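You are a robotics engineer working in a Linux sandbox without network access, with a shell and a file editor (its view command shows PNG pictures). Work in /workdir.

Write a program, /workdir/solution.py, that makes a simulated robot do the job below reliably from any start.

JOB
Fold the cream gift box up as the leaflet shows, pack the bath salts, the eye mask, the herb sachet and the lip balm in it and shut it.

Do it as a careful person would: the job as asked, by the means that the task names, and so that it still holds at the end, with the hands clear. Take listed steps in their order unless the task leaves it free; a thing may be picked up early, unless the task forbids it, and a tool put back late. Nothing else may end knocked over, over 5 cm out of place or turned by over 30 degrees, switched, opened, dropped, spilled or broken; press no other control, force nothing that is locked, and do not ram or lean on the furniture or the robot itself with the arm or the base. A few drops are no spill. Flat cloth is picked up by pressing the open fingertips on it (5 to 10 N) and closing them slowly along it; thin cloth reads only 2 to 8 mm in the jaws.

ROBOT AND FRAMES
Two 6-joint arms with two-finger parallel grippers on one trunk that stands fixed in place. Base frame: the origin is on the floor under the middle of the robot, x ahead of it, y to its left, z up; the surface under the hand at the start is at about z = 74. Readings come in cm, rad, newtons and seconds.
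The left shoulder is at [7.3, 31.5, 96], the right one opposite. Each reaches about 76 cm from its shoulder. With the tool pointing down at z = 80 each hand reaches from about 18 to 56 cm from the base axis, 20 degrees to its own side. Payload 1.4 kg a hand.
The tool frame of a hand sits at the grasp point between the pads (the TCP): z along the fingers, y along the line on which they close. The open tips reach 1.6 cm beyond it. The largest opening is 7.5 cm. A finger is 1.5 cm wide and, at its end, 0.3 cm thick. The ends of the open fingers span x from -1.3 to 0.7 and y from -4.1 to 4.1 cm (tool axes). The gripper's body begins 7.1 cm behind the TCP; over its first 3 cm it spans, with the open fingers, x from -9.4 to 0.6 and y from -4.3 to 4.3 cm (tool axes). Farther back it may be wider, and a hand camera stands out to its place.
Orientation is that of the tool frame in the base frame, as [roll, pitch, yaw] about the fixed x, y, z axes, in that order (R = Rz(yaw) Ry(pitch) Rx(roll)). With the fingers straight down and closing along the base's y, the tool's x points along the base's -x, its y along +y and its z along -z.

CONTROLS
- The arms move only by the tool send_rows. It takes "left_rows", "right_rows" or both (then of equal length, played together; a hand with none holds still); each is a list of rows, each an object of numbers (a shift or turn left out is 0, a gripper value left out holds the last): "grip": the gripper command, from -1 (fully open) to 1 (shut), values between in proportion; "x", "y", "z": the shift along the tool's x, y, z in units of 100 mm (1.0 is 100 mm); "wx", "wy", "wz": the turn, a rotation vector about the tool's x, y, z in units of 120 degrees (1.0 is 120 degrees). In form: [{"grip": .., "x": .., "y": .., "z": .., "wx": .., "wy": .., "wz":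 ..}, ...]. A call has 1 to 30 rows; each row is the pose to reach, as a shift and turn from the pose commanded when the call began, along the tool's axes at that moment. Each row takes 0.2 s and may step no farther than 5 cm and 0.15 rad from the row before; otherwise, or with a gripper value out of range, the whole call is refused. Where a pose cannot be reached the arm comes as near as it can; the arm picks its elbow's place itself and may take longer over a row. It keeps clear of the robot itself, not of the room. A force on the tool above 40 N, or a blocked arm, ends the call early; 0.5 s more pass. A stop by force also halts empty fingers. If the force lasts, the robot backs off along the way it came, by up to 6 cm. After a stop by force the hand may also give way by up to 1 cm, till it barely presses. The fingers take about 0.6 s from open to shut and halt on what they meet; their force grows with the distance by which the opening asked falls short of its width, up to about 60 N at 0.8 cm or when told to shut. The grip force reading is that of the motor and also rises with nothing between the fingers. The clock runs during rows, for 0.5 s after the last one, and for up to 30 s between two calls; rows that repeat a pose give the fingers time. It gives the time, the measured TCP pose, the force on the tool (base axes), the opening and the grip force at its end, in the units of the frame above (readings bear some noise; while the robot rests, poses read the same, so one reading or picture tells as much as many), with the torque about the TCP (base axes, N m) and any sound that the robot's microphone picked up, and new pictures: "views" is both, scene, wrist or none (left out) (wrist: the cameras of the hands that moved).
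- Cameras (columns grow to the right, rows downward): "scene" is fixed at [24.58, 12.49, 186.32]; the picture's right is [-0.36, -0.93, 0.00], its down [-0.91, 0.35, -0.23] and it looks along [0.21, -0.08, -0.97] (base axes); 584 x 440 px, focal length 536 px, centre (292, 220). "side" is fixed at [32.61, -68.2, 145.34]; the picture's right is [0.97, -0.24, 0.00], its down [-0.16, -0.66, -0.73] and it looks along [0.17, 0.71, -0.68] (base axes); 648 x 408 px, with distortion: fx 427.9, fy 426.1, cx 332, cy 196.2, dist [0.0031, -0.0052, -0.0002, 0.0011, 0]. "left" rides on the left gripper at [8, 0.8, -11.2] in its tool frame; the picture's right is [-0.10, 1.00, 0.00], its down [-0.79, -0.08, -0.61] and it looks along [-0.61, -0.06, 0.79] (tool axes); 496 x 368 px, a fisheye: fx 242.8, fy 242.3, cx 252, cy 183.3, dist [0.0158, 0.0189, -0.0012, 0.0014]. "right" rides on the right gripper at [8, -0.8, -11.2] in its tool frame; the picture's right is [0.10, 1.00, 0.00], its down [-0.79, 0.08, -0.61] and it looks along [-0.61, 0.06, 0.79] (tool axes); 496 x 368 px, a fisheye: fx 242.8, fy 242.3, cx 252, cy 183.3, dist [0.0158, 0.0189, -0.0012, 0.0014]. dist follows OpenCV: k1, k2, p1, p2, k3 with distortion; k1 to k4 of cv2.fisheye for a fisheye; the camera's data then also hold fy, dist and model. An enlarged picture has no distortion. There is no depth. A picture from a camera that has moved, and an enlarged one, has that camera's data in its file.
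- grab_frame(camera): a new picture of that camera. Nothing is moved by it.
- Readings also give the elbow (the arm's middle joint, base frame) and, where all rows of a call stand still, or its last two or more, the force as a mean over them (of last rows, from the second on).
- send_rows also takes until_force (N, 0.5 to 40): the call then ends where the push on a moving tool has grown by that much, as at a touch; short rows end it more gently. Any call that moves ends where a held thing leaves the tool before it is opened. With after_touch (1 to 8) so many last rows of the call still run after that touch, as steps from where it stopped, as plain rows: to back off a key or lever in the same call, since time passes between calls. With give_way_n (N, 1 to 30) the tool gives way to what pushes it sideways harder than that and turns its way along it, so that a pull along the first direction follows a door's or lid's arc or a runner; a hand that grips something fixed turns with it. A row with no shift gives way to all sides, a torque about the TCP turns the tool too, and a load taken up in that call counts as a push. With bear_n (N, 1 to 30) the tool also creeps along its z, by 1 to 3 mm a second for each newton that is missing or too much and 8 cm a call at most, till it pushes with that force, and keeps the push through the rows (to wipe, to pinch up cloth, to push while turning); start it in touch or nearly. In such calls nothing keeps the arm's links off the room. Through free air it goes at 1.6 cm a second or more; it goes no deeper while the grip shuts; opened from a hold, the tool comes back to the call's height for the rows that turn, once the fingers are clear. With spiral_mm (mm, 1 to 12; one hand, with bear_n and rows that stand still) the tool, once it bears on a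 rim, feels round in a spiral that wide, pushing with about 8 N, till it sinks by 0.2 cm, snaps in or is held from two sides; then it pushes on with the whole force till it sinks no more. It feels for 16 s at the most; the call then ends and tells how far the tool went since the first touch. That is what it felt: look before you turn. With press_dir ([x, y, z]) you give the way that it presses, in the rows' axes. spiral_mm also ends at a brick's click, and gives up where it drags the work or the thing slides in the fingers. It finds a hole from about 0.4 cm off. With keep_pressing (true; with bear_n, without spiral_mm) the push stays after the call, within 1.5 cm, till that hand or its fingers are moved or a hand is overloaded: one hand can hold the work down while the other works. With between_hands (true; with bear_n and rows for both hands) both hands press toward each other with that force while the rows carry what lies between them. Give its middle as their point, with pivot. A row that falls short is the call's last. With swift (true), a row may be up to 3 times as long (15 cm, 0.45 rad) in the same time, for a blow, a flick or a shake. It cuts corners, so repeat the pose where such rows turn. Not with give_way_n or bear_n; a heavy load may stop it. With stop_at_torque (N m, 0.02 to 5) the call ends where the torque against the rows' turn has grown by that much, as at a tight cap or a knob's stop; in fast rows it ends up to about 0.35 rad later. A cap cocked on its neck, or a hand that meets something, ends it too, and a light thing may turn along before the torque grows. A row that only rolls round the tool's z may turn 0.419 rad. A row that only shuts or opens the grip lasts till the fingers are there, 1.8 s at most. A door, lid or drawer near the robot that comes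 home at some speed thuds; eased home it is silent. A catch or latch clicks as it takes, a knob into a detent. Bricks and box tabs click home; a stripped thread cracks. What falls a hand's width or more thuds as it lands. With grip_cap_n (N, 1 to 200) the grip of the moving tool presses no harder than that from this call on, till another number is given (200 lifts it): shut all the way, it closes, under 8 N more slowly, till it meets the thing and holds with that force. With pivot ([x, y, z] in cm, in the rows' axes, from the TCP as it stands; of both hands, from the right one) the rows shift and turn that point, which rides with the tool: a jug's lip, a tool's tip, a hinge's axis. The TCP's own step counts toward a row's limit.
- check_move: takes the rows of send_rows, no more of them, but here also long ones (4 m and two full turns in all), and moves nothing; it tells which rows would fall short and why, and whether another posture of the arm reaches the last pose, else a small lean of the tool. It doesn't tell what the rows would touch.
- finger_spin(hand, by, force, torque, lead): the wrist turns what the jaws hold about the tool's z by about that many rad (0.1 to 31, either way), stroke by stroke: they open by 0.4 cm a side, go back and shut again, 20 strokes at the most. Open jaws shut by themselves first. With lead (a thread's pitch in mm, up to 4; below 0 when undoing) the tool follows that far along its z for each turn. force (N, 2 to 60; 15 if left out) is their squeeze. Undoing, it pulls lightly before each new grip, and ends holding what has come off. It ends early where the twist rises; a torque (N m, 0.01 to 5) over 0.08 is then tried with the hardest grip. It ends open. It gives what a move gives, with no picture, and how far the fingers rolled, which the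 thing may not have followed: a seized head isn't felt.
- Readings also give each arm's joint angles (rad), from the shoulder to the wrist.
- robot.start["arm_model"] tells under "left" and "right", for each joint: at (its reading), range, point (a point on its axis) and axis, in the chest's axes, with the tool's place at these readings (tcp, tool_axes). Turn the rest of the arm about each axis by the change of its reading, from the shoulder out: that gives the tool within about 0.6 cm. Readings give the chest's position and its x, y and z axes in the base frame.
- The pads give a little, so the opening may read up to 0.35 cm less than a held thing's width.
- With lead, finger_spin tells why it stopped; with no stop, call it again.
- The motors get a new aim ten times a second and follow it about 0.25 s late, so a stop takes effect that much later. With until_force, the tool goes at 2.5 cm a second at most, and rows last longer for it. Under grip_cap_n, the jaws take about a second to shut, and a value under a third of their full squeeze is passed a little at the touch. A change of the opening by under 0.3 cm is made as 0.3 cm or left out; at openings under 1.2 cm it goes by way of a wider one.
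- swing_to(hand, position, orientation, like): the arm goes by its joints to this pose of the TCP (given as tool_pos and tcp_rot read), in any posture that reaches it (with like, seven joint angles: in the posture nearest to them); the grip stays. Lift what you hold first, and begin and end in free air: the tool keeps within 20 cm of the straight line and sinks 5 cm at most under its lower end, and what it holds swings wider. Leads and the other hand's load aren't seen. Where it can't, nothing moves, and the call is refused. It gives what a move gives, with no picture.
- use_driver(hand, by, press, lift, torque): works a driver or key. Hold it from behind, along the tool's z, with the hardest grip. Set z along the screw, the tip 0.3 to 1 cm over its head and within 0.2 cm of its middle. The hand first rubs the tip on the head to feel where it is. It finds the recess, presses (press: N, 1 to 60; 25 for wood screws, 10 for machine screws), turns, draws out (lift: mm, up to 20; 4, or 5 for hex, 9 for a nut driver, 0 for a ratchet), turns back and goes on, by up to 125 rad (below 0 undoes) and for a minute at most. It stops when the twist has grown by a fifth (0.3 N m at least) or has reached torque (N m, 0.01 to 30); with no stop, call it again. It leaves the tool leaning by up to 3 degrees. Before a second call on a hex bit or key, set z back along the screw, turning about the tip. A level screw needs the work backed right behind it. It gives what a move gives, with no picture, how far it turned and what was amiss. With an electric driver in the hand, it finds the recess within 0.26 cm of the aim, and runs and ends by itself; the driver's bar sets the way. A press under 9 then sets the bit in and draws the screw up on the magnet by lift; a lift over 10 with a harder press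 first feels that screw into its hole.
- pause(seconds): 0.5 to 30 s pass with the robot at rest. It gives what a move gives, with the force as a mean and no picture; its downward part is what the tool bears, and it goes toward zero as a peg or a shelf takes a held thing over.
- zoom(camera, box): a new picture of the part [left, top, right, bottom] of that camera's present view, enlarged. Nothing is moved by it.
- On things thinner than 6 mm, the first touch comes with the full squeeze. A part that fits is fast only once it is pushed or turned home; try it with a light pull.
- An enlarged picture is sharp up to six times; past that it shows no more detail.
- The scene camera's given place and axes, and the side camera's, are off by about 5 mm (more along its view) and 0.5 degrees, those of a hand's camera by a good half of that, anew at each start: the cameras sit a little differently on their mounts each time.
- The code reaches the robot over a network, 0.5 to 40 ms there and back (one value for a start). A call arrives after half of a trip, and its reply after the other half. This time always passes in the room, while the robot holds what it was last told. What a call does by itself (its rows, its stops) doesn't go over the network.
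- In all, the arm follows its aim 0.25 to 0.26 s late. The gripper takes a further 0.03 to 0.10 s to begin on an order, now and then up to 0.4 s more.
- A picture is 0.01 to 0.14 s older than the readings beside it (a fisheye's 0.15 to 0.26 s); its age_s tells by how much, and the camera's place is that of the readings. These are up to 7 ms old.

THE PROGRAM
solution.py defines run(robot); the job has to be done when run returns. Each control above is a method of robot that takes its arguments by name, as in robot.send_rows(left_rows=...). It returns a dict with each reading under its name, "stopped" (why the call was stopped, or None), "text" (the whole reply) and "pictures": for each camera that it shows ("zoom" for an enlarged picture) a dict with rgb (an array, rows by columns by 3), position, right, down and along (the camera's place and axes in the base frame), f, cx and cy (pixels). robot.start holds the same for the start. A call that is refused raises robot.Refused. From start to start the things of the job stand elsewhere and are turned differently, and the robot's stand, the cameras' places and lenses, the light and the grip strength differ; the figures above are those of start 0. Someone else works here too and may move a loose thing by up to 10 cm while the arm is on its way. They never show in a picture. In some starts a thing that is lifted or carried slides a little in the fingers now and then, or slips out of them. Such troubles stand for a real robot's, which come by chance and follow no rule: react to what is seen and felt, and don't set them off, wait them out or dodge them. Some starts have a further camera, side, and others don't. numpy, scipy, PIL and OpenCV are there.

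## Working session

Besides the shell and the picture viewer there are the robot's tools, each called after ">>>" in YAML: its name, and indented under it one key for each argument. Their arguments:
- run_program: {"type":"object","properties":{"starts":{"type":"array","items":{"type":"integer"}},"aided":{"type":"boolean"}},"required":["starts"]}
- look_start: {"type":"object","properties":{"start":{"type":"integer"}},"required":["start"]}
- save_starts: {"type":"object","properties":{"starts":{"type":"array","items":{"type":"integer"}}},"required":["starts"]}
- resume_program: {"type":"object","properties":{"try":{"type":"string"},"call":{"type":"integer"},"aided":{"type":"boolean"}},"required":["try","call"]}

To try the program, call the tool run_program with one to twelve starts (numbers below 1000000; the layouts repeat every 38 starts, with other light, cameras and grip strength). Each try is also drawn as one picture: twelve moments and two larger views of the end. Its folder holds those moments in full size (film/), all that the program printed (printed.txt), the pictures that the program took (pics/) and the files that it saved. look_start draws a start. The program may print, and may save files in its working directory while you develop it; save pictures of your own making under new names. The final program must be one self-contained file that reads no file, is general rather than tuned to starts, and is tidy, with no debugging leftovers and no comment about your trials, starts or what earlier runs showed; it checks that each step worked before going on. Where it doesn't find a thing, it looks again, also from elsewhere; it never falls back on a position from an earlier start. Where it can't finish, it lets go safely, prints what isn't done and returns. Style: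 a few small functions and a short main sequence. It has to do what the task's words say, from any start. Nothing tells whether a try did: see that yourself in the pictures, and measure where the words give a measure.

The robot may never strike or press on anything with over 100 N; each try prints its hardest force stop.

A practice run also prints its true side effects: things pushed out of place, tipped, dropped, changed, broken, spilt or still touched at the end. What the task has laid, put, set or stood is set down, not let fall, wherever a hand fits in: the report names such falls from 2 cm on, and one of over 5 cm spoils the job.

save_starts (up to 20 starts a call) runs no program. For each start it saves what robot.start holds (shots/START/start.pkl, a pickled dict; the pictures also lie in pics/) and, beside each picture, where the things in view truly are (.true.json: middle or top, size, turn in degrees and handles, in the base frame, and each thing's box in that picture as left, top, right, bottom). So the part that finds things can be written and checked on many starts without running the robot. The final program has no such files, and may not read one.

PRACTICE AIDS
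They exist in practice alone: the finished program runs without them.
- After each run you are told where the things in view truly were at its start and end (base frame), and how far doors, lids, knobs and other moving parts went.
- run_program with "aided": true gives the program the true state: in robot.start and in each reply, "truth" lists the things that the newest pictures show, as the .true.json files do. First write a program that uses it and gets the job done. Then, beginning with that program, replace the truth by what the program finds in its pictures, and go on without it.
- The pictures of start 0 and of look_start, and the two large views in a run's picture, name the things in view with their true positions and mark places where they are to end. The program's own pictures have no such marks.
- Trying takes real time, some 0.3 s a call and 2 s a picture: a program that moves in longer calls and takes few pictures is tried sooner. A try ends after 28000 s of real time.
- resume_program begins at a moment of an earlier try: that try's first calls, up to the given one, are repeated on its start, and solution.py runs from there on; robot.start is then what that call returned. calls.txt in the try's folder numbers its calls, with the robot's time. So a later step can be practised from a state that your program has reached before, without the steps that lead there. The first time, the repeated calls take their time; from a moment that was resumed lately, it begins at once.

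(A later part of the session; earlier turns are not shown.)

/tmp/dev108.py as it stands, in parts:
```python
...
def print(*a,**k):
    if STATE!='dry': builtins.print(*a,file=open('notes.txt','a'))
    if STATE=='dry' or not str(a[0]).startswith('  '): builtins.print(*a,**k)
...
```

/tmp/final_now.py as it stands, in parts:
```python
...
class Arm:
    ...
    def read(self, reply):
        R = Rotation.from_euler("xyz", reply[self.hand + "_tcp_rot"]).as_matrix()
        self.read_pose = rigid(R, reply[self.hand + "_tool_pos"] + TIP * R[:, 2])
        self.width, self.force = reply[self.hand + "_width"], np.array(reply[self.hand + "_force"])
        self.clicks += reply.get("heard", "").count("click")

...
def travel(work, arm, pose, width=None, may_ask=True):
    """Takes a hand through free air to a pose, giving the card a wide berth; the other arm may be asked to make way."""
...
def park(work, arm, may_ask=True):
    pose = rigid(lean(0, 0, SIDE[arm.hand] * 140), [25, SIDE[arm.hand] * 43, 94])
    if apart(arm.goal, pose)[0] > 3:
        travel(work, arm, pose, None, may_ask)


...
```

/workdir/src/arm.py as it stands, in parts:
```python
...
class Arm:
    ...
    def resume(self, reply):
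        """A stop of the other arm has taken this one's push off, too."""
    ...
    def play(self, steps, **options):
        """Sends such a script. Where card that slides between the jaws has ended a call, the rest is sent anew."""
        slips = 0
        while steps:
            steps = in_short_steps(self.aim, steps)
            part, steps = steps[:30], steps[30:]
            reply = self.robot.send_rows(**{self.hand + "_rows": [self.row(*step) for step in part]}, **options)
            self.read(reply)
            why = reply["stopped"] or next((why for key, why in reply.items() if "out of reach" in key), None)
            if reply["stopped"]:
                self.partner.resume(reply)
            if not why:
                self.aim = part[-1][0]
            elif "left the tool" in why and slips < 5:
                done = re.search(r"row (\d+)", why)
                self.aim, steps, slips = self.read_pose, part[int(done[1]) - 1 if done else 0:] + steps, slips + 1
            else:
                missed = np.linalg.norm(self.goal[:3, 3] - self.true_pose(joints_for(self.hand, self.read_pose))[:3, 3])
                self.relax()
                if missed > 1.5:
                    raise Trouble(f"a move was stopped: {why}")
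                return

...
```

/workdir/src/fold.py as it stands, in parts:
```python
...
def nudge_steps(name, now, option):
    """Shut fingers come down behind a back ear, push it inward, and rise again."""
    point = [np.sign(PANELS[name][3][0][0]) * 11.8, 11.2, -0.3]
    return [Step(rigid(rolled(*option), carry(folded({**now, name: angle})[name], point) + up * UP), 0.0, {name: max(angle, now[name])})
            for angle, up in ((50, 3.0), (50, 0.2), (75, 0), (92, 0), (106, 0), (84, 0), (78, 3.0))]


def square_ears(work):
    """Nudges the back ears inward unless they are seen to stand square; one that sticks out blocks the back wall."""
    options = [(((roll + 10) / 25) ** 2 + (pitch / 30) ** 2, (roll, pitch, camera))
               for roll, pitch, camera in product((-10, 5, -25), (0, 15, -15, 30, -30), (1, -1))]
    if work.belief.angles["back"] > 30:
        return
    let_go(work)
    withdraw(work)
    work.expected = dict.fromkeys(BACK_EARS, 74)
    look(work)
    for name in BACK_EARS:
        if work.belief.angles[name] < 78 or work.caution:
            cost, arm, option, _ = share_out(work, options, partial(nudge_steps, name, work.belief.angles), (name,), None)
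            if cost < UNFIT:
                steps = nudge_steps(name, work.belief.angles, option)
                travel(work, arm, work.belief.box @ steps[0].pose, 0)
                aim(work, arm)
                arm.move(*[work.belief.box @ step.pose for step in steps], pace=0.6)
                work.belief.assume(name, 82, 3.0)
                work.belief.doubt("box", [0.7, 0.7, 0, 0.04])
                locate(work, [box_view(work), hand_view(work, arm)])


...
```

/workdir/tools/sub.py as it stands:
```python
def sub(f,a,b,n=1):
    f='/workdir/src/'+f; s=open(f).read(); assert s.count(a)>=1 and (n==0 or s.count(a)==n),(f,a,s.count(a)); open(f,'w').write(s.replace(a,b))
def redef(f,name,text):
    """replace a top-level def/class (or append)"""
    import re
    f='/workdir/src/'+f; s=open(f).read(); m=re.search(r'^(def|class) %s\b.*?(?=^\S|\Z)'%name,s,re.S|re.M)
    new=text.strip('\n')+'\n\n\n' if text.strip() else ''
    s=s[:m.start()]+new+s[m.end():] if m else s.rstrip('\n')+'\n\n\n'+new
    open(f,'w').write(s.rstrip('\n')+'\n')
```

>>> resume_program:
  try: "136_start2035"
  call: 452
  aided: true

```text
start 2035: the program crashed; ended at 783 s after 2 calls; force stops 0; side effects: gift box is still touched; picture: runs/137_start2035/film.png
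truly, at the start (base frame, cm): cream gift box middle [43.5, -28.6, 74.1], turned 171.0 degrees; bath salts middle [52.9, 0.2, 76.2], turned 19.0 degrees; cream gift box inside top [43.5, -28.7, 74.3], turned 171.0 degrees; eye mask middle [51.2, 7.6, 76.1], turned 14.0 degrees; herb sachet middle [46.8, 22.1, 76.1], turned 13.0 degrees; lip balm middle [48.6, 14.7, 76.2], turned 20.0 degrees; cream gift box right front ear middle [34.1, -16.5, 74.1], turned to -0.0 degrees (shut 90.0, open 0.0); cream gift box right side middle [32.5, -26.9, 74.1], turned to 0.0 degrees (shut 90.0, open 0.0); cream gift box front wall middle [45.0, -18.3, 74.1], turned to -0.0 degrees (shut 90.0, open 0.0); cream gift box wall top middle [45.5, -15.6, 74.1], turned to -0.0 degrees (shut 90.0, open 0.0); cream gift box inner wall middle [45.9, -12.8, 74.1], turned to 0.0 degrees (shut 90.0, open 0.0); cream gift box right back ear middle [31.0, -37.1, 74.1], turned to 0.0 degrees (shut 90.0, open 0.0); cream gift box back wall middle [42.0, -38.8, 74.1], turned to -0.0 degrees (shut 90.0, open 0.0); cream gift box left front ear middle [56.0, -19.9, 74.1], turned to -0.0 degrees (shut 90.0, open 0.0); cream gift box left side middle [54.5, -30.2, 74.1], turned to 0.0 degrees (shut 90.0, open 0.0); cream gift box right lid wing middle [30.5, -47.4, 74.1], turned to 0.0 degrees (shut 90.0, open 0.0)
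truly, at the end (base frame, cm): cream gift box middle [32.6, -7.8, 74.1], turned 174.0 degrees; bath salts middle [52.9, 0.2, 76.2], turned 19.0 degrees; cream gift box inside top [32.6, -7.9, 74.3], turned 174.0 degrees; eye mask middle [51.2, 7.6, 76.1], turned 14.0 degrees; herb sachet middle [46.8, 22.1, 76.1], turned 13.0 degrees; lip balm middle [48.6, 14.7, 76.2], turned 20.0 degrees; cream gift box right front ear middle [27.7, 0.4, 76.7], turned to 89.6 degrees (shut 90.0, open 0.0); cream gift box wall top middle [33.4, -0.2, 79.1], turned to 80.1 degrees (shut 90.0, open 0.0); cream gift box back wall middle [31.4, -18.0, 74.8], turned to 15.5 degrees (shut 90.0, open 0.0); cream gift box front wall middle [33.5, 0.1, 76.6], turned to 89.5 degrees (shut 90.0, open 0.0); cream gift box inner wall middle [33.4, -0.6, 76.8], turned to 98.9 degrees (shut 90.0, open 0.0); cream gift box right back ear middle [25.8, -14.8, 76.6], turned to 85.5 degrees (shut 90.0, open 0.0); cream gift box left back ear middle [37.6, -16.4, 76.6], turned to 81.5 degrees (shut 90.0, open 0.0); cream gift box right side middle [23.9, -6.8, 76.6], turned to 88.9 degrees (shut 90.0, open 0.0); cream gift box left side middle [41.2, -8.7, 76.6], turned to 88.9 degrees (shut 90.0, open 0.0); cream gift box left front ear middle [39.2, -0.9, 76.7], turned to 89.6 degrees (shut 90.0, open 0.0)
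truly, parts that move: cream gift box right front ear turns from 90 (shut) to 0 (open) degrees: -0 at the start, -8.6 to 147.2 on the way, 89.6 at the end; cream gift box right side turns from 90 (shut) to 0 (open) degrees: 0 at the start, 0 to 138.7 on the way, 88.9 at the end; cream gift box front wall turns from 90 (shut) to 0 (open) degrees: -0 at the start, -5.3 to 90.6 on the way, 89.5 at the end; cream gift box wall top turns from 90 (shut) to 0 (open) degrees: -0 at the start, -0.2 to 82.2 on the way, 80.1 at the end; cream gift box inner wall turns from 90 (shut) to 0 (open) degrees: 0 at the start, 0 to 122.8 on the way, 98.9 at the end; cream gift box right back ear turns from 90 (shut) to 0 (open) degrees: 0 at the start, -8.6 to 148.5 on the way, 85.5 at the end; cream gift box back wall turns from 90 (shut) to 0 (open) degrees: -0 at the start, -1.6 to 41.7 on the way, 15.5 at the end; cream gift box left front ear turns from 90 (shut) to 0 (open) degrees: -0 at the start, -8.7 to 138.1 on the way, 89.6 at the end
start [27.14  3.78 78.56] [-0.45  0.19 -0.87] F [-2.5, 2.5, -0.5] w 6.78 0.0 RF [-1.1, -3.1, 20.7] None None {'right front ear': 89.6, 'wall top': 80.1, 'front wall': 89.5, 'inner wall': 98.9, 'right side': 88.9, 'left side': 88.9, 'left front ear': 89.6}
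pause [27.14  3.87 78.55] [-0.44  0.2  -0.87] F [0.3, 0.8, -2.3] w 6.78 0.1 RF [0.0, -2.3, 19.0] None None {'right front ear': 89.6, 'wall top': 80.1, 'front wall': 89.5, 'inner wall': 98.9, 'right side': 88.9, 'left side': 88.9, 'left front ear': 89.6}
Traceback (most recent call last):
  File "solution.py", line 11, in run
    show('zoom',robot.zoom(camera='left',box=[130,110,290,230]))
    ~~~~^^^^^^^^^^^^^^^^^^^^^^^^^^^^^^^^^^^^^^^^^^^^^^^^^^^^^^^^
  File "solution.py", line 5, in show
    R=Ro.from_euler('xyz',r['left_tcp_rot']).as_matrix()
                          ~^^^^^^^^^^^^^^^^
KeyError: 'left_tcp_rot'
```

```bash
cd /workdir; cat runs/*/notes.txt | grep '!!' | grep -v "heard\|text" | sed 's/^ *!! [0-9]* //; s/[0-9.]\+/N/g' | sort | uniq -c | sort -rn | cut -c1-330 | head -30; sed -n 436,454p runs/136_start2035/calls.txt
```

```text
     66 stopped stopped in row N (left hand): the held thing left the tool; the commanded pose is now the measured one
     26 right hand out of reach, approached as far as the arm can row N (row N: the arm would meet the other arm; short by N cm and N rad)
     22 left hand out of reach, approached as far as the arm can row N (row N: the arm would meet the other arm; short by N cm and N rad)
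      9 stopped stopped in row N (right hand): the force on the tool passed its limit at N N (the readings are from after the stop); the commanded pose is now the measured one
      8 stopped stopped in row N (right hand): the held thing left the tool; the commanded pose is now the measured one
      6 stopped stopped in row N (left hand): the force on the tool passed its limit at N N (the readings are from after the stop); the commanded pose is now the measured one
      5 right hand out of reach, approached as far as the arm can row N (row N: the arm can't take that pose from this posture; short by N cm and N rad)
      4 right hand out of reach, approached as far as the arm can row N (row N: the arm would meet the robot's body; short by N cm and N rad)
      2 left hand out of reach, approached as far as the arm can row N (row N: joint N at its end (N is at the shoulder); short by N cm and N rad)
      1 stopped stopped (left hand): the arm was blocked (forearm on the other arm); the commanded pose is now the measured one
      1 right hand out of reach, approached as far as the arm can row N (row N: joint N at its end (N is at the shoulder); short by N cm and N rad)
      1 left hand out of reach, approached as far as the arm can row N (row N: the arm can't take that pose from this posture; short by N cm and N rad)
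436 761.5 s send_rows
437 763.0 s send_rows
438 763.7 s send_rows
439 764.6 s send_rows
440 765.5 s send_rows
441 766.5 s send_rows
442 767.4 s send_rows
443 768.1 s send_rows
444 772.1 s send_rows
445 773.2 s send_rows
446 774.3 s send_rows
447 775.2 s send_rows
448 776.0 s send_rows
449 777.5 s send_rows
450 779.0 s send_rows
451 780.3 s send_rows
452 781.2 s send_rows
453 781.2 s grab_frame
454 781.2 s zoom
```

```bash
cd /workdir && python3 - <<'E'
import glob,re,os
k=0
for g in sorted(glob.glob('/workdir/runs/1[0-3]*_start*/notes.txt')):
    t=open(g).read(); m=re.search(r'^== front (\d+)',t,re.M)
    if not m: continue
    n=int(m[1]); d=os.path.dirname(g)
    stops={int(a):b for a,b in re.findall(r'!! (\d+) stopped stopped in row (\d+ \(\w)',t)}
    C={int(l.split()[0]):float(l.split()[1]) for l in open(d+'/calls.txt') if l[0].isdigit()}
    if n not in C or n-20 not in C: continue
    S=[i for i in stops if n-20<i<=n]
    if S or k<3:
        k+=1
        print(d.split('/')[-1],' '.join(f"{C[i]-C[i-1]:.1f}"+(f"[{stops[i]}]" if i in stops else '') for i in range(n-18,n+1)))
E
```

```text
102_start382 1.5 1.6 0.8 1.0 0.9 0.7 0.9 0.8 0.9 0.7 5.2[21 (l] 1.1 0.8 1.6 1.5 1.3 1.0 0.0 0.0
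102_start385 1.6 0.9 1.5 1.2 1.2 1.5 1.6 0.9 1.1 1.2 0.9 0.7 3.4 1.5 1.8 1.4 0.9 0.0 0.1
102_start386 0.7 1.6 0.7 0.9 0.8 0.9 0.7 1.0 0.7 0.9 3.6 1.6 1.5 1.7 1.6 1.3 0.9 0.0 0.1
102_start401 1.5 1.5 0.8 0.9 0.9 0.8 0.9 0.7 0.9 0.8 4.1[13 (l] 1.2 0.7 1.5 1.8 1.4 0.9 0.1 0.0
103_start383 1.5 0.9 1.0 0.7 0.9 0.7 0.9 0.8 4.2[13 (l] 1.2 0.9 1.5 1.5 1.7 1.5 1.3 1.0 0.0 0.0
104_start384 1.5 1.5 0.8 0.9 0.7 1.0 0.9 1.0 5.2[21 (l] 1.6 1.2 1.6 1.5 1.7 1.6 1.3 0.9 0.0 0.1
104_start388 1.5 1.5 0.9 1.0 0.9 0.7 1.0 0.7 5.2[21 (l] 1.1 0.7 1.6 1.5 1.7 1.6 1.3 0.9 0.0 0.1
104_start390 1.5 1.1 1.1 1.5 1.5 1.0 0.9 0.9 0.9 0.7 5.2[21 (l] 1.1 0.8 1.5 1.5 1.3 0.9 0.1 0.0
104_start403 1.6 1.5 0.8 0.9 1.0 0.9 1.0 0.7 5.2[21 (l] 1.1 1.0[1 (l] 1.2 0.7 1.5 1.6 1.3 1.0 0.0 0.1
104_start404 3.5[13 (l] 1.9 0.9[2 (l] 1.0[2 (l] 1.2 1.1 0.9 1.8 1.5 1.8 1.5 1.6 1.5 1.6 1.5 1.5 0.9 0.0 0.1
104_start414 1.5 0.7 0.9 0.7 1.0 0.7 1.0 0.8 0.9 0.7 4.0[13 (l] 1.1 0.8 1.5 1.5 1.4 0.9 0.0 0.0
105_start418 1.3 1.1 1.5 1.5 0.8 1.1 1.0 0.9 0.9 0.7 5.2[21 (l] 1.2 0.7 1.5 1.5 1.5 0.9 0.0 0.1
105_start423 1.2 1.1 1.5 1.7 0.7 1.0 0.7 0.9 1.0 0.9 5.2[21 (l] 1.2 0.7 1.6 1.5 1.3 1.0 0.0 0.1
105_start431 1.5 0.7 0.9 1.0 0.9 0.7 0.9 0.7 1.1 0.8 5.2[21 (l] 1.1 1.3 1.5 1.5 1.3 1.0 0.0 0.0
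105_start433 1.5 0.7 1.0 0.9 0.9 0.7 0.9 0.7 5.4[21 (l] 1.1 0.7 1.5 1.5 1.7 1.6 1.3 0.9 0.0 0.0
105_start441 1.2 1.5 1.5 0.9 0.9 1.0 1.0 0.7 5.1[21 (l] 1.1 0.7 1.5 1.5 2.0 1.5 1.3 0.9 0.0 0.0
107_start518 0.9 0.8 1.0 0.7 4.1[13 (l] 1.1 1.6[2 (l] 1.3 0.9 1.8 1.5 1.5 1.7 1.6 1.7 1.3 0.9 0.1 0.0
107_start525 0.9 0.8 3.1 2.0 0.8[2 (r] 1.2 0.7 2.0 1.6 1.5 1.5 1.6 1.7 1.5 1.6 1.3 0.9 0.0 0.1
107_start526 1.6 1.5 0.8 0.9 0.7 1.0 0.9 1.0 3.1[12 (l] 1.2 2.5 1.5 1.6 1.7 1.6 1.3 1.0 0.0 0.0
107_start533 1.5 1.6 0.9 0.9 0.9 0.8 0.9 0.7 5.2[21 (l] 1.6 1.5 1.6 1.5 1.9 1.5 1.4 0.9 0.0 0.0
108_start546 0.8 1.5 0.7 1.0 0.7 1.0 0.9 0.9 5.2[21 (l] 1.1 0.8 1.5 1.6 1.5 1.7 1.4 0.9 0.0 0.1
108_start549 1.5 0.7 1.6 0.7 0.9 1.0 0.9 0.9 5.5[21 (l] 1.1 0.7 1.5 1.5 1.5 1.5 1.3 1.0 0.0 0.0
127_start410 0.9 0.8 0.9 0.9 0.9 0.8 0.9 0.8 5.2[21 (l] 1.1 0.8 1.5 1.6 1.5 1.6 1.3 1.0 0.0 0.1
127_start433 0.9 0.7 0.9 0.7 1.0 0.7 0.9 0.7 5.4[21 (l] 1.1 0.7 1.6 1.5 1.5 1.5 1.4 0.9 0.1 0.0
127_start546 1.2 1.5 1.5 1.0 0.9 1.0 1.1 0.8 5.3[21 (l] 1.2 0.8 1.5 1.6 1.5 1.6 1.3 0.9 0.1 0.0
130_start2010 0.8 1.5 0.9 1.1 1.1 0.8 0.9 0.7 5.2[21 (l] 1.9 0.8 1.5 1.6 1.5 1.5 1.4 0.9 0.0 0.1
130_start2017 0.9 0.7 0.9 0.7 0.9 0.8 1.0 0.7 3.9[13 (l] 1.1 0.9 1.5 1.7 1.6 1.5 1.3 1.0 0.0 0.0
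134_start2023 1.6 1.5 0.7 0.9 0.8 0.9 0.9 0.9 5.7[21 (l] 1.1 0.8 1.5 1.5 1.6 1.5 1.4 1.0 0.0 0.1
134_start2027 1.0 0.7 0.9 0.7 0.9 0.7 1.0 0.7 5.2[21 (l] 1.1 0.7 1.5 1.5 1.6 1.5 1.3 0.9 0.0 0.1
135_start2027 0.7 0.9 0.9 0.7 1.0 0.7 0.9 0.8 5.2[21 (l] 1.1 0.7 1.5 1.6 1.5 1.5 1.3 0.9 0.0 0.1
135_start416 0.8 0.9 0.7 1.0 0.9 0.9 0.9 0.8 4.0[15 (l] 1.1 2.0 1.5 1.6 1.5 1.5 1.4 0.9 0.1 0.0
135_start425 1.5 1.5 0.8 0.9 0.7 1.0 1.0 0.9 5.6[21 (l] 1.1 0.8 1.5 1.5 1.5 1.6 1.3 0.9 0.1 0.0
```

```bash
cd /workdir && cat > /tmp/e.py <<'E'
exec(open('/workdir/tools/sub.py').read())
sub('arm.py','''            if reply["stopped"]:
                self.partner.resume(reply)
''','''            if reply["stopped"]:
                self.aim = self.read_pose
                self.partner.resume(reply)
''')
sub('arm.py','''                self.aim, steps, slips = self.read_pose, part[int(done[1]) - 1 if done else 0:] + steps, slips + 1
''','''                steps, slips = part[int(done[1]) - 1 if done else 0:] + steps, slips + 1
''')
sub('fold.py','''                steps = nudge_steps(name, work.belief.angles, option)
                travel(''','''                steps = nudge_steps(name, work.belief.angles, option)
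                park(work, arm.partner)
                travel(''')
E
python3 /tmp/e.py; cat src/pack.py; for s in 2040 2041; do echo $s; grep -n -B2 swing_to runs/136_start$s/calls.txt | awk '{printf "%s %s %s | ", $1,$2,$4} END{print ""}' | sed 's/[0-9]*[-:]\([0-9]* \)/\1/g; s/send_rows/r/g'; done
```

```text
# ---------------------------------------------------------------- packing

BERTHS = list(product((-3.7, 3.7), (-2.8, 3.1)))
INSIDE = np.array([[-8.5, -7.05], [8.5, 7.4]])
SPARE = 2.6         # the jaws open by so much more than a gift's width
THINNEST = 1.3      # jaws that are closer hold no gift
CARRY_HEIGHT = TABLE + 9.0
GRASPS = [((pitch / 35) ** 2 + (roll / 8) ** 2, (camera, pitch, roll))
          for camera, pitch, roll in product((1, -1), (0, 15, 30, 42, -15), (0, 9, -9))]


def grasp(camera, pitch, roll):
    """The hand's pose in a gift's own frame, with the jaws across its width."""
    R = turn(UP, 90 - 90 * camera) @ turn([1, 0, 0], roll) @ turn([0, 1, 0], pitch) @ frame(-UP, [1, 0, 0])
    return rigid(R, R @ [0.5, 0, 0.5])


def berth_pose(name, berth, way, pitch, roll):
    """A gift in the box; it may be set down on one edge first."""
    R = turn(UP, way) @ turn([1, 0, 0], roll) @ turn([0, 1, 0], pitch)
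    return rigid(R, [*berth, CARD + np.abs(R[2]) @ GIFTS[name].size / 2])


def reach_cost(work, arm, pose, width):
    """For fingers that go down among the gifts."""
    if joint_margin(arm.hand, pose) < 0.06:
        return np.inf
    return awkward(work, arm.hand, joints_for(arm.hand, shifted(pose, 3.5 * UP)), width, work.panels({}))[0]


def plan_packing(work, name, berth):
    """The cost, the arm, its grasp and the gift's pose in the box."""
    width, options = GIFTS[name].size[1], []
    for arm, (cost, option) in product(work.arms, GRASPS):
        cost += reach_cost(work, arm, placed(work.gifts[name]) @ grasp(*option), OPEN)
        options += [(cost + (pitch / 10) ** 2 + (roll / 15) ** 2, (arm, grasp(*option), berth_pose(name, berth, way, pitch, roll)))
                    for way, pitch, roll in product((0, 180), (0, -10, 10), (0, -12, 12)) if cost < UNFIT]

    def cost(option, budget):
        pose = option[2] @ option[1]
        return stroke_cost(work, option[0], [Step(pose, width + 1, {}), Step(shifted(pose, 7 * UP), width + 1, {})], ("floor",))[0]

    best, lowest = cheapest(options, cost)
    return (lowest, *(best or (None,) * 3))


def next_gift(work, names):
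    """The plan for the first of these gifts; the berths are shared out so that the others get in, too."""
    free = [berth for berth in BERTHS if berth not in work.packed.values()]
    plans = {pair: plan_packing(work, *pair) for pair in product(names, free)}
    berths = min(permutations(free), key=lambda berths: sum(min(plans[pair][0], 20 + 10 * (pair[0] == names[0])) for pair in zip(names, berths)))
    return (*plans[names[0], berths[0]], names[0], berths[0])


def finger_room(gifts, pose, opening):
    """The least gap between the fingertips and the gifts, seen from above."""
    tips = carry(pose, plane((0.6, -0.6, -1.8), np.array([-1, 1]) * (opening / 2 + 0.2), 0).reshape(-1, 3))
    return min((np.abs(carry(inverse(placed(place)), tips)) - np.divide(GIFTS[name].size, 2))[:, :2].max(1).min()
               for name, place in gifts.items())


def roomiest(gifts, pose, width):
    """That gap at its best, and how far the hand shifts along its jaws for it; a neighbour may lie close."""
    rooms = {aside: finger_room(gifts, pose @ rigid(np.eye(3), [0, aside, 0]), min(width + SPARE, OPEN)) for aside in np.linspace(-1.1, 1.1, 23)}
    aside = max(rooms, key=lambda aside: min(rooms[aside], 1.0) - abs(aside) / 100)
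    return rooms[aside], aside


def handy(work, name):
    room, _ = roomiest(work.gifts, placed(work.gifts[name]) @ grasp(1, 0, 0), GIFTS[name].size[1])
    return room > 0.3 and grasp_cost(work, work.gifts[name]) < 2.5


def grasp_cost(work, place):
    return min(cost + reach_cost(work, arm, placed(place) @ grasp(*option), OPEN) for arm, (cost, option) in product(work.arms, GRASPS))


def plan_fetching(work, name):
    """The cost, where on the board a far or hemmed-in gift is best put, the arm and its grasp. That may be by the ends, or askew."""
    def crowded(place):
        return sum(5 * max(0.0, 7 - np.linalg.norm((other - place)[:2])) for other in work.gifts.values() if other is not here)

    def cost(option, budget):
        reach = max(reach_cost(work, option[0], placed(place) @ option[1], OPEN) for place in (here, there))
        return reach if reach > budget else reach + penalty(roomiest(work.gifts, placed(here) @ option[1], option[2])[0], 0.2, 0.6)

    here = work.gifts[name]
    there = min((np.array([*carry(work.board, [0, y, 0])[:2], *here[2:]]) for y in range(-11, 12, 2)),
                key=lambda place: grasp_cost(work, place) + crowded(place) + abs(np.linalg.norm(place - here) - 6) / 8)
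    options = product(work.arms, (90, 0, 12, -12, 24, -24), (1, -1), (15, 30, 42, 51, 58, 64, -20, -33), (0, 7, -7), (0, 1, -1))
    best, lowest = cheapest([((pitch / 35) ** 2 + (roll / 8) ** 2 + abs(aside) + (skew / 20) ** 2 * (skew < 90),
                              (arm, rigid(turn(UP, skew), [0, 0, 0.1]) @ shifted(grasp(camera, pitch, roll), [aside, 0, 0]), GIFTS[name].size[skew < 90]))
                             for arm, skew, camera, pitch, roll, aside in options], cost)
    return (lowest, name, there, *(best or (None,) * 3))


def draw_nearer(work, names):
    cost, name, there, arm, held, width = min((plan_fetching(work, name) for name in names), key=lambda plan: plan[0])
    if cost > UNFIT:
        raise Trouble(f"the {name} is out of reach")
    if pick(work, arm, name, held, width):
        set_down(work, arm, placed(there) @ held, 3.5)
        work.gifts[name] = there
        see_gift(work, hand_view(work, arm), name)


def come_over(work, arm, name, held, width):
    """Brings the open hand over a gift, following it if it has been moved. Tells whether it is there."""
    park(work, arm.partner)
    for _ in range(3):
        if reach_cost(work, arm, placed(work.gifts[name]) @ held, OPEN) > UNFIT:
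            break
        travel(work, arm, shifted(placed(work.gifts[name]) @ held, 3.5 * UP), min(width + SPARE, OPEN))
        view = hand_view(work, arm)
        if see_gift(work, view, name) < 1.5:
            see_gifts(work, view, [other for other, place in work.gifts.items() if 0 < np.linalg.norm((place - work.gifts[name])[:2]) < 10])
            return True
    return False


def close_on(arm, width, squeeze):
    """Fingertips that bear on the board don't close, so the hand eases off it. Tells whether the jaws hold that width."""
    for ease in (0, 1, 1):
        arm.press(ease * UP)
        arm.grip(0, hold=4, squeeze=squeeze)
        if arm.width < width + 0.6:
            return arm.width > THINNEST
    return False


def pick(work, arm, name, held, width):
    """Takes a gift up, unless a finger lands on something; fingers that stop short time after time have met the board.
    Tells whether it is in the hand."""
    if not come_over(work, arm, name, held, width):
        return False
    pose = placed(work.gifts[name]) @ held
    pose = pose @ rigid(np.eye(3), [0, roomiest(work.gifts, pose, width)[1], 0])
    arm.move(shifted(pose, 2.5 * UP), pace=1.0)
    arm.settle(0.12)
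    arm.move(pose, pace=0.6)
    gripped = arm.lack[2] > -0.9 - 0.2 * min(work.misses, 4)
    if gripped:
        arm.settle(0.25)
        gripped = close_on(arm, width, GIFTS[name].squeeze)
        if not gripped:
            arm.grip(min(arm.width + 1.0, OPEN))
    work.carried, work.misses = ((arm, pose), 0) if gripped else (None, work.misses + 1)
    arm.shift(3.5 * UP, pace=1.2)
    return still_held(work, arm)


def still_held(work, arm):
    if arm.width < THINNEST:
        work.carried = None
    return bool(work.carried)


def put_in(work, arm, name, held, target):
    """Carries a gift into the box, following the box if it has been moved."""
    with suppress(Trouble):
        arm.move(arm.goal @ rigid(np.eye(3), (CARRY_HEIGHT - arm.goal[2, 3]) / arm.goal[2, 2] * UP), pace=1.5)
    for _ in range(3):
        travel(work, arm, at_height(work.belief.box @ target @ held, CARRY_HEIGHT))
        view = hand_view(work, arm)
        if not still_held(work, arm):
            return
        if locate(work, [box_view(work), view]) < 2:
            return set_down(work, arm, work.belief.box @ target @ find_in_hand(view, name, held), 7.5)
    raise Trouble("the box doesn't stay in its place")


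def pack_gift(work, arm, held, target, name):
    if pick(work, arm, name, held, GIFTS[name].size[1]):
        put_in(work, arm, name, held, target)
        view = hand_view(work, arm)
        locate(work, [box_view(work), view])
        see_gift(work, view, name)
        if room_beside(work, name) < -0.5:
            seek_gifts(work, [name])


def room_beside(work, name):
    """The least gap between a gift and the box's walls; negative if it isn't within them."""
    corners = carry(inverse(work.belief.box) @ placed(work.gifts[name]), CORNERS * GIFTS[name].size)[:, :2]
    return min((corners - INSIDE[0]).min(), (INSIDE[1] - corners).min())


def pack(work):
    let_go(work)
    for attempt in range(14):
        left = [name for name in GIFTS if name not in work.packed]
        near = [name for name in left if handy(work, name)]
        if not left:
            return
        if not near:
            draw_nearer(work, left)
            continue
        arm, held, target, name, berth = with_room(work, FOR_PACKING, lambda: next_gift(work, near))
        pack_gift(work, arm, held, target, name)
        if room_beside(work, name) > -0.5:
            work.packed[name] = berth
    raise Trouble("the gifts don't get into the box")


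# ---------------------------------------------------------------- shutting

FRONT = ("front", "top", "inner", "front ear+", "front ear-")
BACK = ("back", "lid", "flap", "back ear+", "back ear-")
AJAR, NEARLY_SHUT, SHUT = 68, 82, 95    # the lid's angle while its flap is bent in, once that is behind the front wall, at the end
TUCKED = 113        # bent so far, the flap passes behind the front wall
LID_DOWN = {"back": 88, "lid": 94, "flap": 86}
SPRUNG_OPEN = ((48, 48, 62), (30, 40, 62), (14, 34, 62), (86, 80, 80))                  # the likeliest first
SWING = ((40, 36, -48, 0, 2.6), (58, 40, -33, 0, 3.7), (80, 45, -26, 0.1, 4.7),         # the back wall's and the lid's angle, the hand's
         (91, 50, -25, 0.5, 5.2), (91, 57, -25, 1.0, 6.2))                              # roll, how far it has slid up the lid, its push


def lowering_steps(now, spot, pitch, camera):
    """Shut fingers push on the lid close to the hinge, and the closer the more readily that has bent: the wings clear the
    ears only once the back wall is upright. A lid that lies too low for that is first raised by its far end."""
    back, lid, steps = now["back"], now["lid"], []
    close = np.interp(lid - back, (4, 14), (2.7, 2.0))
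    stops = [(back, lid, min(back + lid - 121, -25), close + 0.2, 0)]
    if back + lid < 65:
        stops = [(back, lid, -56, 13.5, 0), (20, 45, -56, 12, 0.5), (24, 44, -55, close + 0.2, 1.2)]
    stops += [(up, max(over, lid), roll, close + part * (3.1 - close), load) for up, over, roll, part, load in SWING if up > min(stops[-1][0] + 10, 80)]
    for back, lid, roll, lever, load in stages(*stops, by=4):
        angles = {"back": back, "lid": lid}
        panel = folded(angles)["lid"]
        steps.append(Step(rigid(rolled(roll, pitch, camera), carry(panel, [spot, 12.8 + lever, -0.05])), 0.0, angles, panel[:3, :3], load))
    return [steps[0]._replace(pose=shifted(steps[0].pose, steps[0].axes @ [0, 2, -2])), *steps]


def behind_wall(spot, pitch, camera):
    return rigid(rolled(-28, pitch, camera), [spot, 8.2, 3.7])


def before_wall(spot, pitch, camera):
    return rigid(rolled(32, pitch, camera), [spot, -8.1, 3.3])


def astride(lid, flap, lever, load, spot, pitch, camera):
    """Open jaws over the lid's edge: one fingertip lies on the lid, the other where the tuck flap is at that angle,
    so far from its crease. The jaws stay too far apart to pinch the lid."""
    panels, square = folded({"back": 87, "lid": lid, "flap": flap}), {"back": 87, "lid": lid, "flap": 90}
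    upper = carry(panels["lid"], [spot, min(21.6 + 0.9 * lever, 24.2), 0])
    lower = carry(panels["flap"], [spot, 27.6 + lever, 0])
    _, y, z = upper - lower
    pose = rigid(rolled(np.degrees(np.arctan2(z, y)), pitch, camera), (upper + lower) / 2)
    return Step(pose, np.hypot(y, z), square, folded(square)["flap"][:3, :3], load)


def choose_tucking(work, arm, steps=(), others=()):
    def cost(option, budget):
        keys = [astride(*row, *option) for row in ((AJAR, 32, 4.2, 0), (NEARLY_SHUT, TUCKED, 2.9, 4), (SHUT, 12, 3.6, 0))]
        keys += [Step(before_wall(*option), 0.0, {}), Step(shifted(keys[0].pose, [0, 2.5, 4.5]), OPEN, {})]
        return stroke_cost(work, arm, keys, ("flap", "lid", *FRONT), others)[0]

    across = steps[0].pose[0, 3] if steps else 0
    return cheapest([((pitch / (22 if pitch * camera > 0 else 16)) ** 2 + abs(spot - across) / 3, (spot, pitch, camera))
                     for spot, pitch, camera in product((0, -2, 2), (0, -12, 12, -24, 24), (1, -1))], cost)


def plan_shutting(work):
    """The cost, the arm that raises the lid, its option, and that of the other one."""
    def keys(option):
        steps = lowering_steps(work.belief.angles, *option)
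        return [*steps[:2], *steps[::-3], Step(behind_wall(*option), 0.0, {"back": 87, "lid": AJAR})]

    options = [((pitch / 25) ** 2 + abs(spot) / 5, (spot, pitch, camera)) for spot, pitch, camera in product((0, -2, 2), (0, 12, -12, 24, -24), (1, -1))]
    return share_out(work, options, keys, BACK, choose_tucking)


def swing_lid_over(work, arm, option, stop):
    """The other hand stands before the front wall: till the lid can be pressed downward, the box would slide off."""
    stand_back(work, arm)
    travel(work, arm.partner, work.belief.box @ shifted(stop, [0, -1.8, 0]), 0)
    aim(work, arm.partner)
    arm.partner.move(work.belief.box @ stop, pace=0.4)
    travel(work, arm, work.belief.box @ lowering_steps(work.belief.angles, *option)[0].pose, 0)
    aim(work, arm)
    if not sweep(work, arm, lowering_steps(work.belief.angles, *option), stuck=2.0):
        raise Trouble("the lid catches on the walls")
    arm.follow([arm.wanted] * 3, push=work.turned([0, -1.5, -6]))


def take_lid_over(work, arm, option, stop):
    """The hand from the front wall comes round onto the lid, and the other one goes behind the back wall."""
    hold = astride(AJAR, 32, 4.2, 0, *option)
    arm.shift(work.turned([0, -3.5, 1]), pace=1.2)
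    arm.move(*[work.belief.box @ shifted(hold.pose, [0, *by]) for by in ((-5.5, 0.5), (-3, 6.5), (2.5, 5.5))], pace=1.5)
    arm.grip(hold.width, hold=1)
    arm.move(*[work.belief.box @ shifted(hold.pose, [0, *by]) for by in ((2.5, 4), (1, 2), (0, 0))], pace=0.6, push=-1.0 * UP)
    work.note(arm, hold, arm.force)
    arm.partner.move(*[work.belief.box @ shifted(stop, [0, *by]) for by in ((0, 4), (2, 2.5), (2, 0))], pace=0.6)
    for name in ("back", "lid"):
        work.belief.assume(name, hold.angles[name], 2.0)
    aim(work, arm)
    arm.partner.move(work.belief.box @ stop, pace=0.4, push=work.turned([0, -1, 0]))


def tuck_in(work, arm, option):
    """The jaws bend the tuck flap in, take it down behind the front wall and let it spring against that.
    Tells whether it went in."""
    rest, deep = work.belief.angles["flap"], TUCKED + 6 * work.caution
    rows = stages((AJAR, rest - 24, 2.9, 0), (AJAR, rest, 2.9, 0), (AJAR, deep - 15, 2.9, 3.8), (AJAR, deep, 2.9, 4), by=13)
    sweep(work, arm, [astride(*row, *option) for row in rows + stages(rows[-1], (NEARLY_SHUT, deep, 2.9, 3.5), by=4)])
    tucked = arm.lack[2] > -1.1
    lid = NEARLY_SHUT if tucked else AJAR
    sweep(work, arm, [astride(lid, *row, *option)._replace(squeeze=-3) for row in ((95, 2.0, 1), (60, 1.0, 0), (15, 0.6, 0), (3, 3.6, 0))])
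    return tucked


def press_lid(work, arm, option):
    """Presses the lid down, and gives its crease time to settle. Tells by the hand's height whether it has gone home."""
    home = astride(SHUT, 12, 3.6, 0, *option)
    for force in (6, 10, 14):
        arm.move(work.belief.box @ home.pose, pace=0.5, push=-force * UP, hold=2)
        work.note(arm, home, arm.force)
        sunk = arm.lack[2] > -0.3 - force / 28
        if sunk:
            break
    work.robot.pause(seconds=2 * CREEP)
    arm.press(0 * UP)
    arm.shift(4 * UP, pace=0.7)
    return sunk


def find_sprung_open(work, before):
    """A lid that is let go springs back more or less far, and the box may have slid since it was last known."""
    withdraw(work)
    belief, near, fits = work.belief, np.arange(-12, 13, 2), []
    belief.x, belief.P = map(np.copy, before)
    view, (x, y, _, yaw) = box_view(work), belief["box"]
    for angles in SPRUNG_OPEN:
        belief.x, belief.P = map(np.copy, before)
        for name, angle in zip(LID_DOWN, angles):
            belief.assume(name, angle, 8.0)
        belief.assume("box", find_box(view, x + near, y + near, np.degrees(yaw) + range(-30, 31, 10)), [1.0, 1.0, 0.05, 0.06])
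        fits.append((fit_box(view) - 0.02 * len(fits), belief.x, belief.P))
    _, belief.x, belief.P = max(fits, key=lambda fit: fit[0])
    work.expected = {name: belief.angles[name] for name in LID_DOWN}


def lid_is_down(work):
    """Whether the box has a shut one's outline, and its lid hides the gifts."""
    withdraw(work)
    view, belief = box_view(work), work.belief
    before = belief.x.copy(), belief.P.copy()
    for name, angle in LID_DOWN.items():
        belief.assume(name, angle, 1.0)
    belief.doubt("box", [1.0, 1.0, 0, 0.04])
    lid = plane(np.arange(-6, 6.1, 0.5), np.arange(-5, 6.1, 0.5), 5.0)
    if locate(work, [view], 0.7) < 5 and view.at(view.cream, carry(belief.box, lid)).mean() > 0.7:
        work.expected = {}
        return True
    find_sprung_open(work, before)
    return False


def shut(work):
    square_ears(work)
    arm, raising, tucking = with_room(work, FOR_SHUTTING, partial(plan_shutting, work))
    before = work.belief.x.copy(), work.belief.P.copy()
    try:
        swing_lid_over(work, arm, raising, before_wall(*tucking))
        take_lid_over(work, arm.partner, tucking, behind_wall(*raising))
    except Trouble:
        find_sprung_open(work, before)
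        raise
    with suppress(Trouble):
        if tuck_in(work, arm.partner, tucking):
            press_lid(work, arm.partner, tucking)
    if not lid_is_down(work):
        raise Trouble("the tuck flap doesn't get behind the front wall")


def press_home(work):
    if work.belief.angles["lid"] < NEARLY_SHUT:
        shut(work)
    option, cost, arm = min(((*choose_tucking(work, arm), arm) for arm in work.arms), key=lambda plan: plan[1])
    if cost > UNFIT:
        raise Trouble("no hand reaches the lid")
    travel(work, arm, work.belief.box @ astride(AJAR, 25, 3.8, 0, *option).pose, OPEN)
    aim(work, arm)
    if not (press_lid(work, arm, option) and lid_is_down(work)):
        raise Trouble("the lid doesn't go home")
2040
418 714.7 r | 419 715.9 r | 420 716.6 swing_to | -   | 438 741.1 r | 439 742.2 r | 440 743.0 swing_to | 441 744.1 r | 442 745.4 r | 443 746.2 swing_to | -   | 656 1137.6 r | 657 1139.0 r | 658 1139.7 swing_to | -   | 743 1268.4 r | 744 1269.8 r | 745 1270.5 swing_to | 746 1271.7 r | 747 1273.0 r | 748 1273.7 swing_to | -   | 759 1305.4 r | 760 1306.7 r | 761 1307.5 swing_to | 
2041
436 764.1 r | 437 765.2 r | 438 766.0 swing_to | 439 767.1 r | 440 768.4 r | 441 769.1 swing_to | 442 770.2 r | 443 771.6 r | 444 772.3 swing_to | -   | 517 878.2 r | 518 879.5 r | 519 880.3 swing_to | 520 881.4 r | 521 882.7 r | 522 883.5 swing_to | -   | 837 1426.2 r | 838 1427.6 r | 839 1428.3 swing_to | 840 1429.4 r | 841 1430.8 r | 842 1431.5 swing_to | -   | 853 1462.6 r | 854 1463.9 r | 855 1464.6 swing_to | 
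```

```bash
cd /workdir && python3 - <<'E'
for s,a,b in((2040,385,440),(2041,400,446)):
    L=[l.split() for l in open(f'/workdir/runs/136_start{s}/calls.txt')]
    print(s,' '.join(f"{L[i][0]}:{float(L[i][1])-float(L[i-1][1]):.1f}{'' if L[i][3]=='send_rows' else L[i][3][0].upper()}" for i in range(a,b)))
E
grep -B6 "passed its limit" runs/1[0-3]*/notes.txt | cut -c1-230 | tail -40; ls runs/136_start2041/pics | awk -F_ '$1>420 && $1<520' | grep png | tr '\n' ' '
```

```text
2040 386:1.2 387:0.0G 388:0.0Z 389:9.1 390:0.0Z 391:7.1 392:0.0Z 393:0.1G 394:1.6 395:1.9 396:1.2 397:0.9 398:4.8 399:0.0Z 400:0.1G 401:1.8 402:1.4 403:1.3 404:1.3 405:1.4 406:0.9 407:1.5 408:1.2 409:1.1 410:1.6 411:1.5 412:0.7 413:1.0 414:0.7 415:1.0 416:0.9 417:0.9 418:1.3 419:1.2 420:0.7S 421:2.3 422:1.5 423:1.5 424:1.6 425:1.7 426:1.8 427:1.5 428:1.7 429:1.6 430:1.5 431:1.6 432:1.5 433:1.3 434:1.0 435:0.0G 436:0.1Z 437:1.5 438:0.8 439:1.1 440:0.8S
2041 401:0.0G 402:0.1Z 403:8.9 404:0.0Z 405:8.5 406:0.0Z 407:0.1G 408:1.4 409:2.0 410:1.1 411:0.9 412:4.7 413:0.1Z 414:0.0G 415:1.4 416:0.7 417:0.7 418:0.8 419:1.5 420:1.5 421:1.5 422:1.5 423:1.0 424:1.5 425:1.1 426:1.1 427:1.5 428:1.7 429:0.7 430:0.9 431:0.9 432:1.0 433:0.7 434:0.9 435:0.7 436:1.0 437:1.1 438:0.8S 439:1.1 440:1.3 441:0.7S 442:1.1 443:1.4 444:0.7S 445:4.8 446:5.7
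runs/103_start391/notes.txt-  locate 169 [0.98, 0.96] moved 0.1 right [ 0.05 -0.27 -0.21] off -0.0 -0.0 -0.5 wing+=1(6)
runs/103_start391/notes.txt-  look 169 expected  | off -0.0 -0.0 -0.5 wing+=1(6)
runs/103_start391/notes.txt-  slid True [ 37.   -12.    74.03 190.01] [ 37.07 -11.91  74.05 189.55]
runs/103_start391/notes.txt-  plan 2.6 at [ 37.07 -11.91 189.55] right (-3, 1, -12) pin [3. 0.] [-0.14 -0.5   0.86] [ 1.  -0.3 -0. ] 0.5s
runs/103_start391/notes.txt-  locate 173 [0.98, 0.99] moved 0.1 left [-0.16 -0.14  0.07] off -0.0 -0.0 -0.4 wing+=2(6)
runs/103_start391/notes.txt-  locate 180 [0.98, 0.96] moved 0.1 right [-0.1   0.09  0.04] off -0.0 0.1 0.6 wing+=2(6)
runs/103_start391/notes.txt:  !! 181 stopped stopped in row 5 (right hand): the force on the tool passed its limit at 40 N (the readings are from after the stop); the commanded pose is now the measured one
--
runs/107_start525/notes.txt-     490 85>78 19>8 112>116 | s 90 90 e 89 89 w 3.96 [-6.43 -7.16  4.16] lack [ 0.13 -0.66 -0.39] F [-0.   0.9 10.6]
runs/107_start525/notes.txt-     491 85>78 24>8 117>116 | s 90 90 e 89 89 w 3.96 [-6.41 -7.21  4.26] lack [ 0.11 -0.87 -0.77] F [-0.   2.3 11.3]
runs/107_start525/notes.txt-     492 85>78 24>8 117>116 | s 90 90 e 89 89 w 3.98 [-6.45 -7.22  4.25] lack [ 0.15 -0.87 -0.76] F [-0.   3.9 12.4]
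runs/107_start525/notes.txt-     493 85>78 30>8 121>116 | s 90 90 e 89 89 w 3.98 [-6.48 -7.18  4.35] lack [ 0.18 -1.23 -1.08] F [-0.   5.1 13.4]
runs/107_start525/notes.txt-     494 85>79 30>8 121>116 | s 90 90 e 89 89 w 3.98 [-6.48 -7.17  4.33] lack [ 0.18 -1.24 -1.06] F [-0.   6.1 14. ]
runs/107_start525/notes.txt-     496 90>91 77>40 102>129 90>90 90>90 88>91 88>91 | s 91 91 e 90 90 w 1.03 [-6.93 -6.79  3.23] lack [ 0.63 -0.66 -0.85] F [ 6.7  2.9 20.3]
runs/107_start525/notes.txt:  !! 497 stopped stopped in row 2 (right hand): the force on the tool passed its limit at 56 N (the readings are from after the stop); the commanded pose is now the measured one
--
runs/108_start546/notes.txt-  locate 244 [0.99, 0.97] moved 0.4 right [-0.26  0.05 -0.19] off 0.0 0.0 0.1 
runs/108_start546/notes.txt-  look 244 expected  | off 0.0 0.0 0.1 
runs/108_start546/notes.txt-  slid True [ 37.   -16.    74.05 190.01] [ 36.83 -15.85  74.07 190.12]
runs/108_start546/notes.txt-  plan 7.0 at [ 36.83 -15.85 190.12] right (-3, 1, -12) pin [3. 0.] [-0.14 -0.49  0.86] [ 1.  -0.3 -0. ] 0.6s
runs/108_start546/notes.txt-  locate 248 [0.99, 0.99] moved 0.1 left [-0.29 -0.02  0.17] off -0.0 0.1 0.1 
runs/108_start546/notes.txt-  locate 255 [0.99, 0.96] moved 0.0 right [-0.26  0.06  0.11] off -0.0 0.1 0.1 
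runs/108_start546/notes.txt:  !! 258 stopped stopped in row 4 (left hand): the force on the tool passed its limit at 40 N (the readings are from after the stop); the commanded pose is now the measured one
--
runs/127_start388/notes.txt-  gift 29 lip balm scene [1.27 0.8 ] [ 0.92 -0.6   0.   -2.2 ]
runs/127_start388/notes.txt-== ready 29 t=55
runs/127_start388/notes.txt-  == real 43 cpu 4 [ 29.82  -6.64 176.31] off 0.5 -0.2 -0.7  | 
runs/127_start388/notes.txt-  plan 3.7 at [ 29.82  -6.64 176.31] left (-3, -1, -24) pin [3.  2.5] [-0.06  0.37  0.93] [ 0.2 -0.9  0.4] 28.2s
runs/127_start388/notes.txt-  locate 33 [0.99, 0.95] moved 0.0 right [-0.05  0.02  0.07] off 0.5 -0.2 -0.7 
runs/127_start388/notes.txt-  locate 40 [0.98, 0.95] moved 0.3 left [ 0.19 -0.4  -0.37] off 0.7 -0.4 -0.7 
runs/127_start388/notes.txt:  !! 43 stopped stopped in row 4 (right hand): the force on the tool passed its limit at 40 N (the readings are from after the stop); the commanded pose is now the measured one
425_right.png 426_zoom.png 428_zoom.png 429_right.png 434_zoom.png 435_left.png 448_left.png 449_zoom.png 451_zoom.png 453_zoom.png 454_right.png 460_zoom.png 461_left.png 496_zoom.png 498_right.png 499_zoom.png 501_zoom.png 503_zoom.png 504_right.png 513_right.png 514_zoom.png 516_zoom.png 517_right.png 
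```

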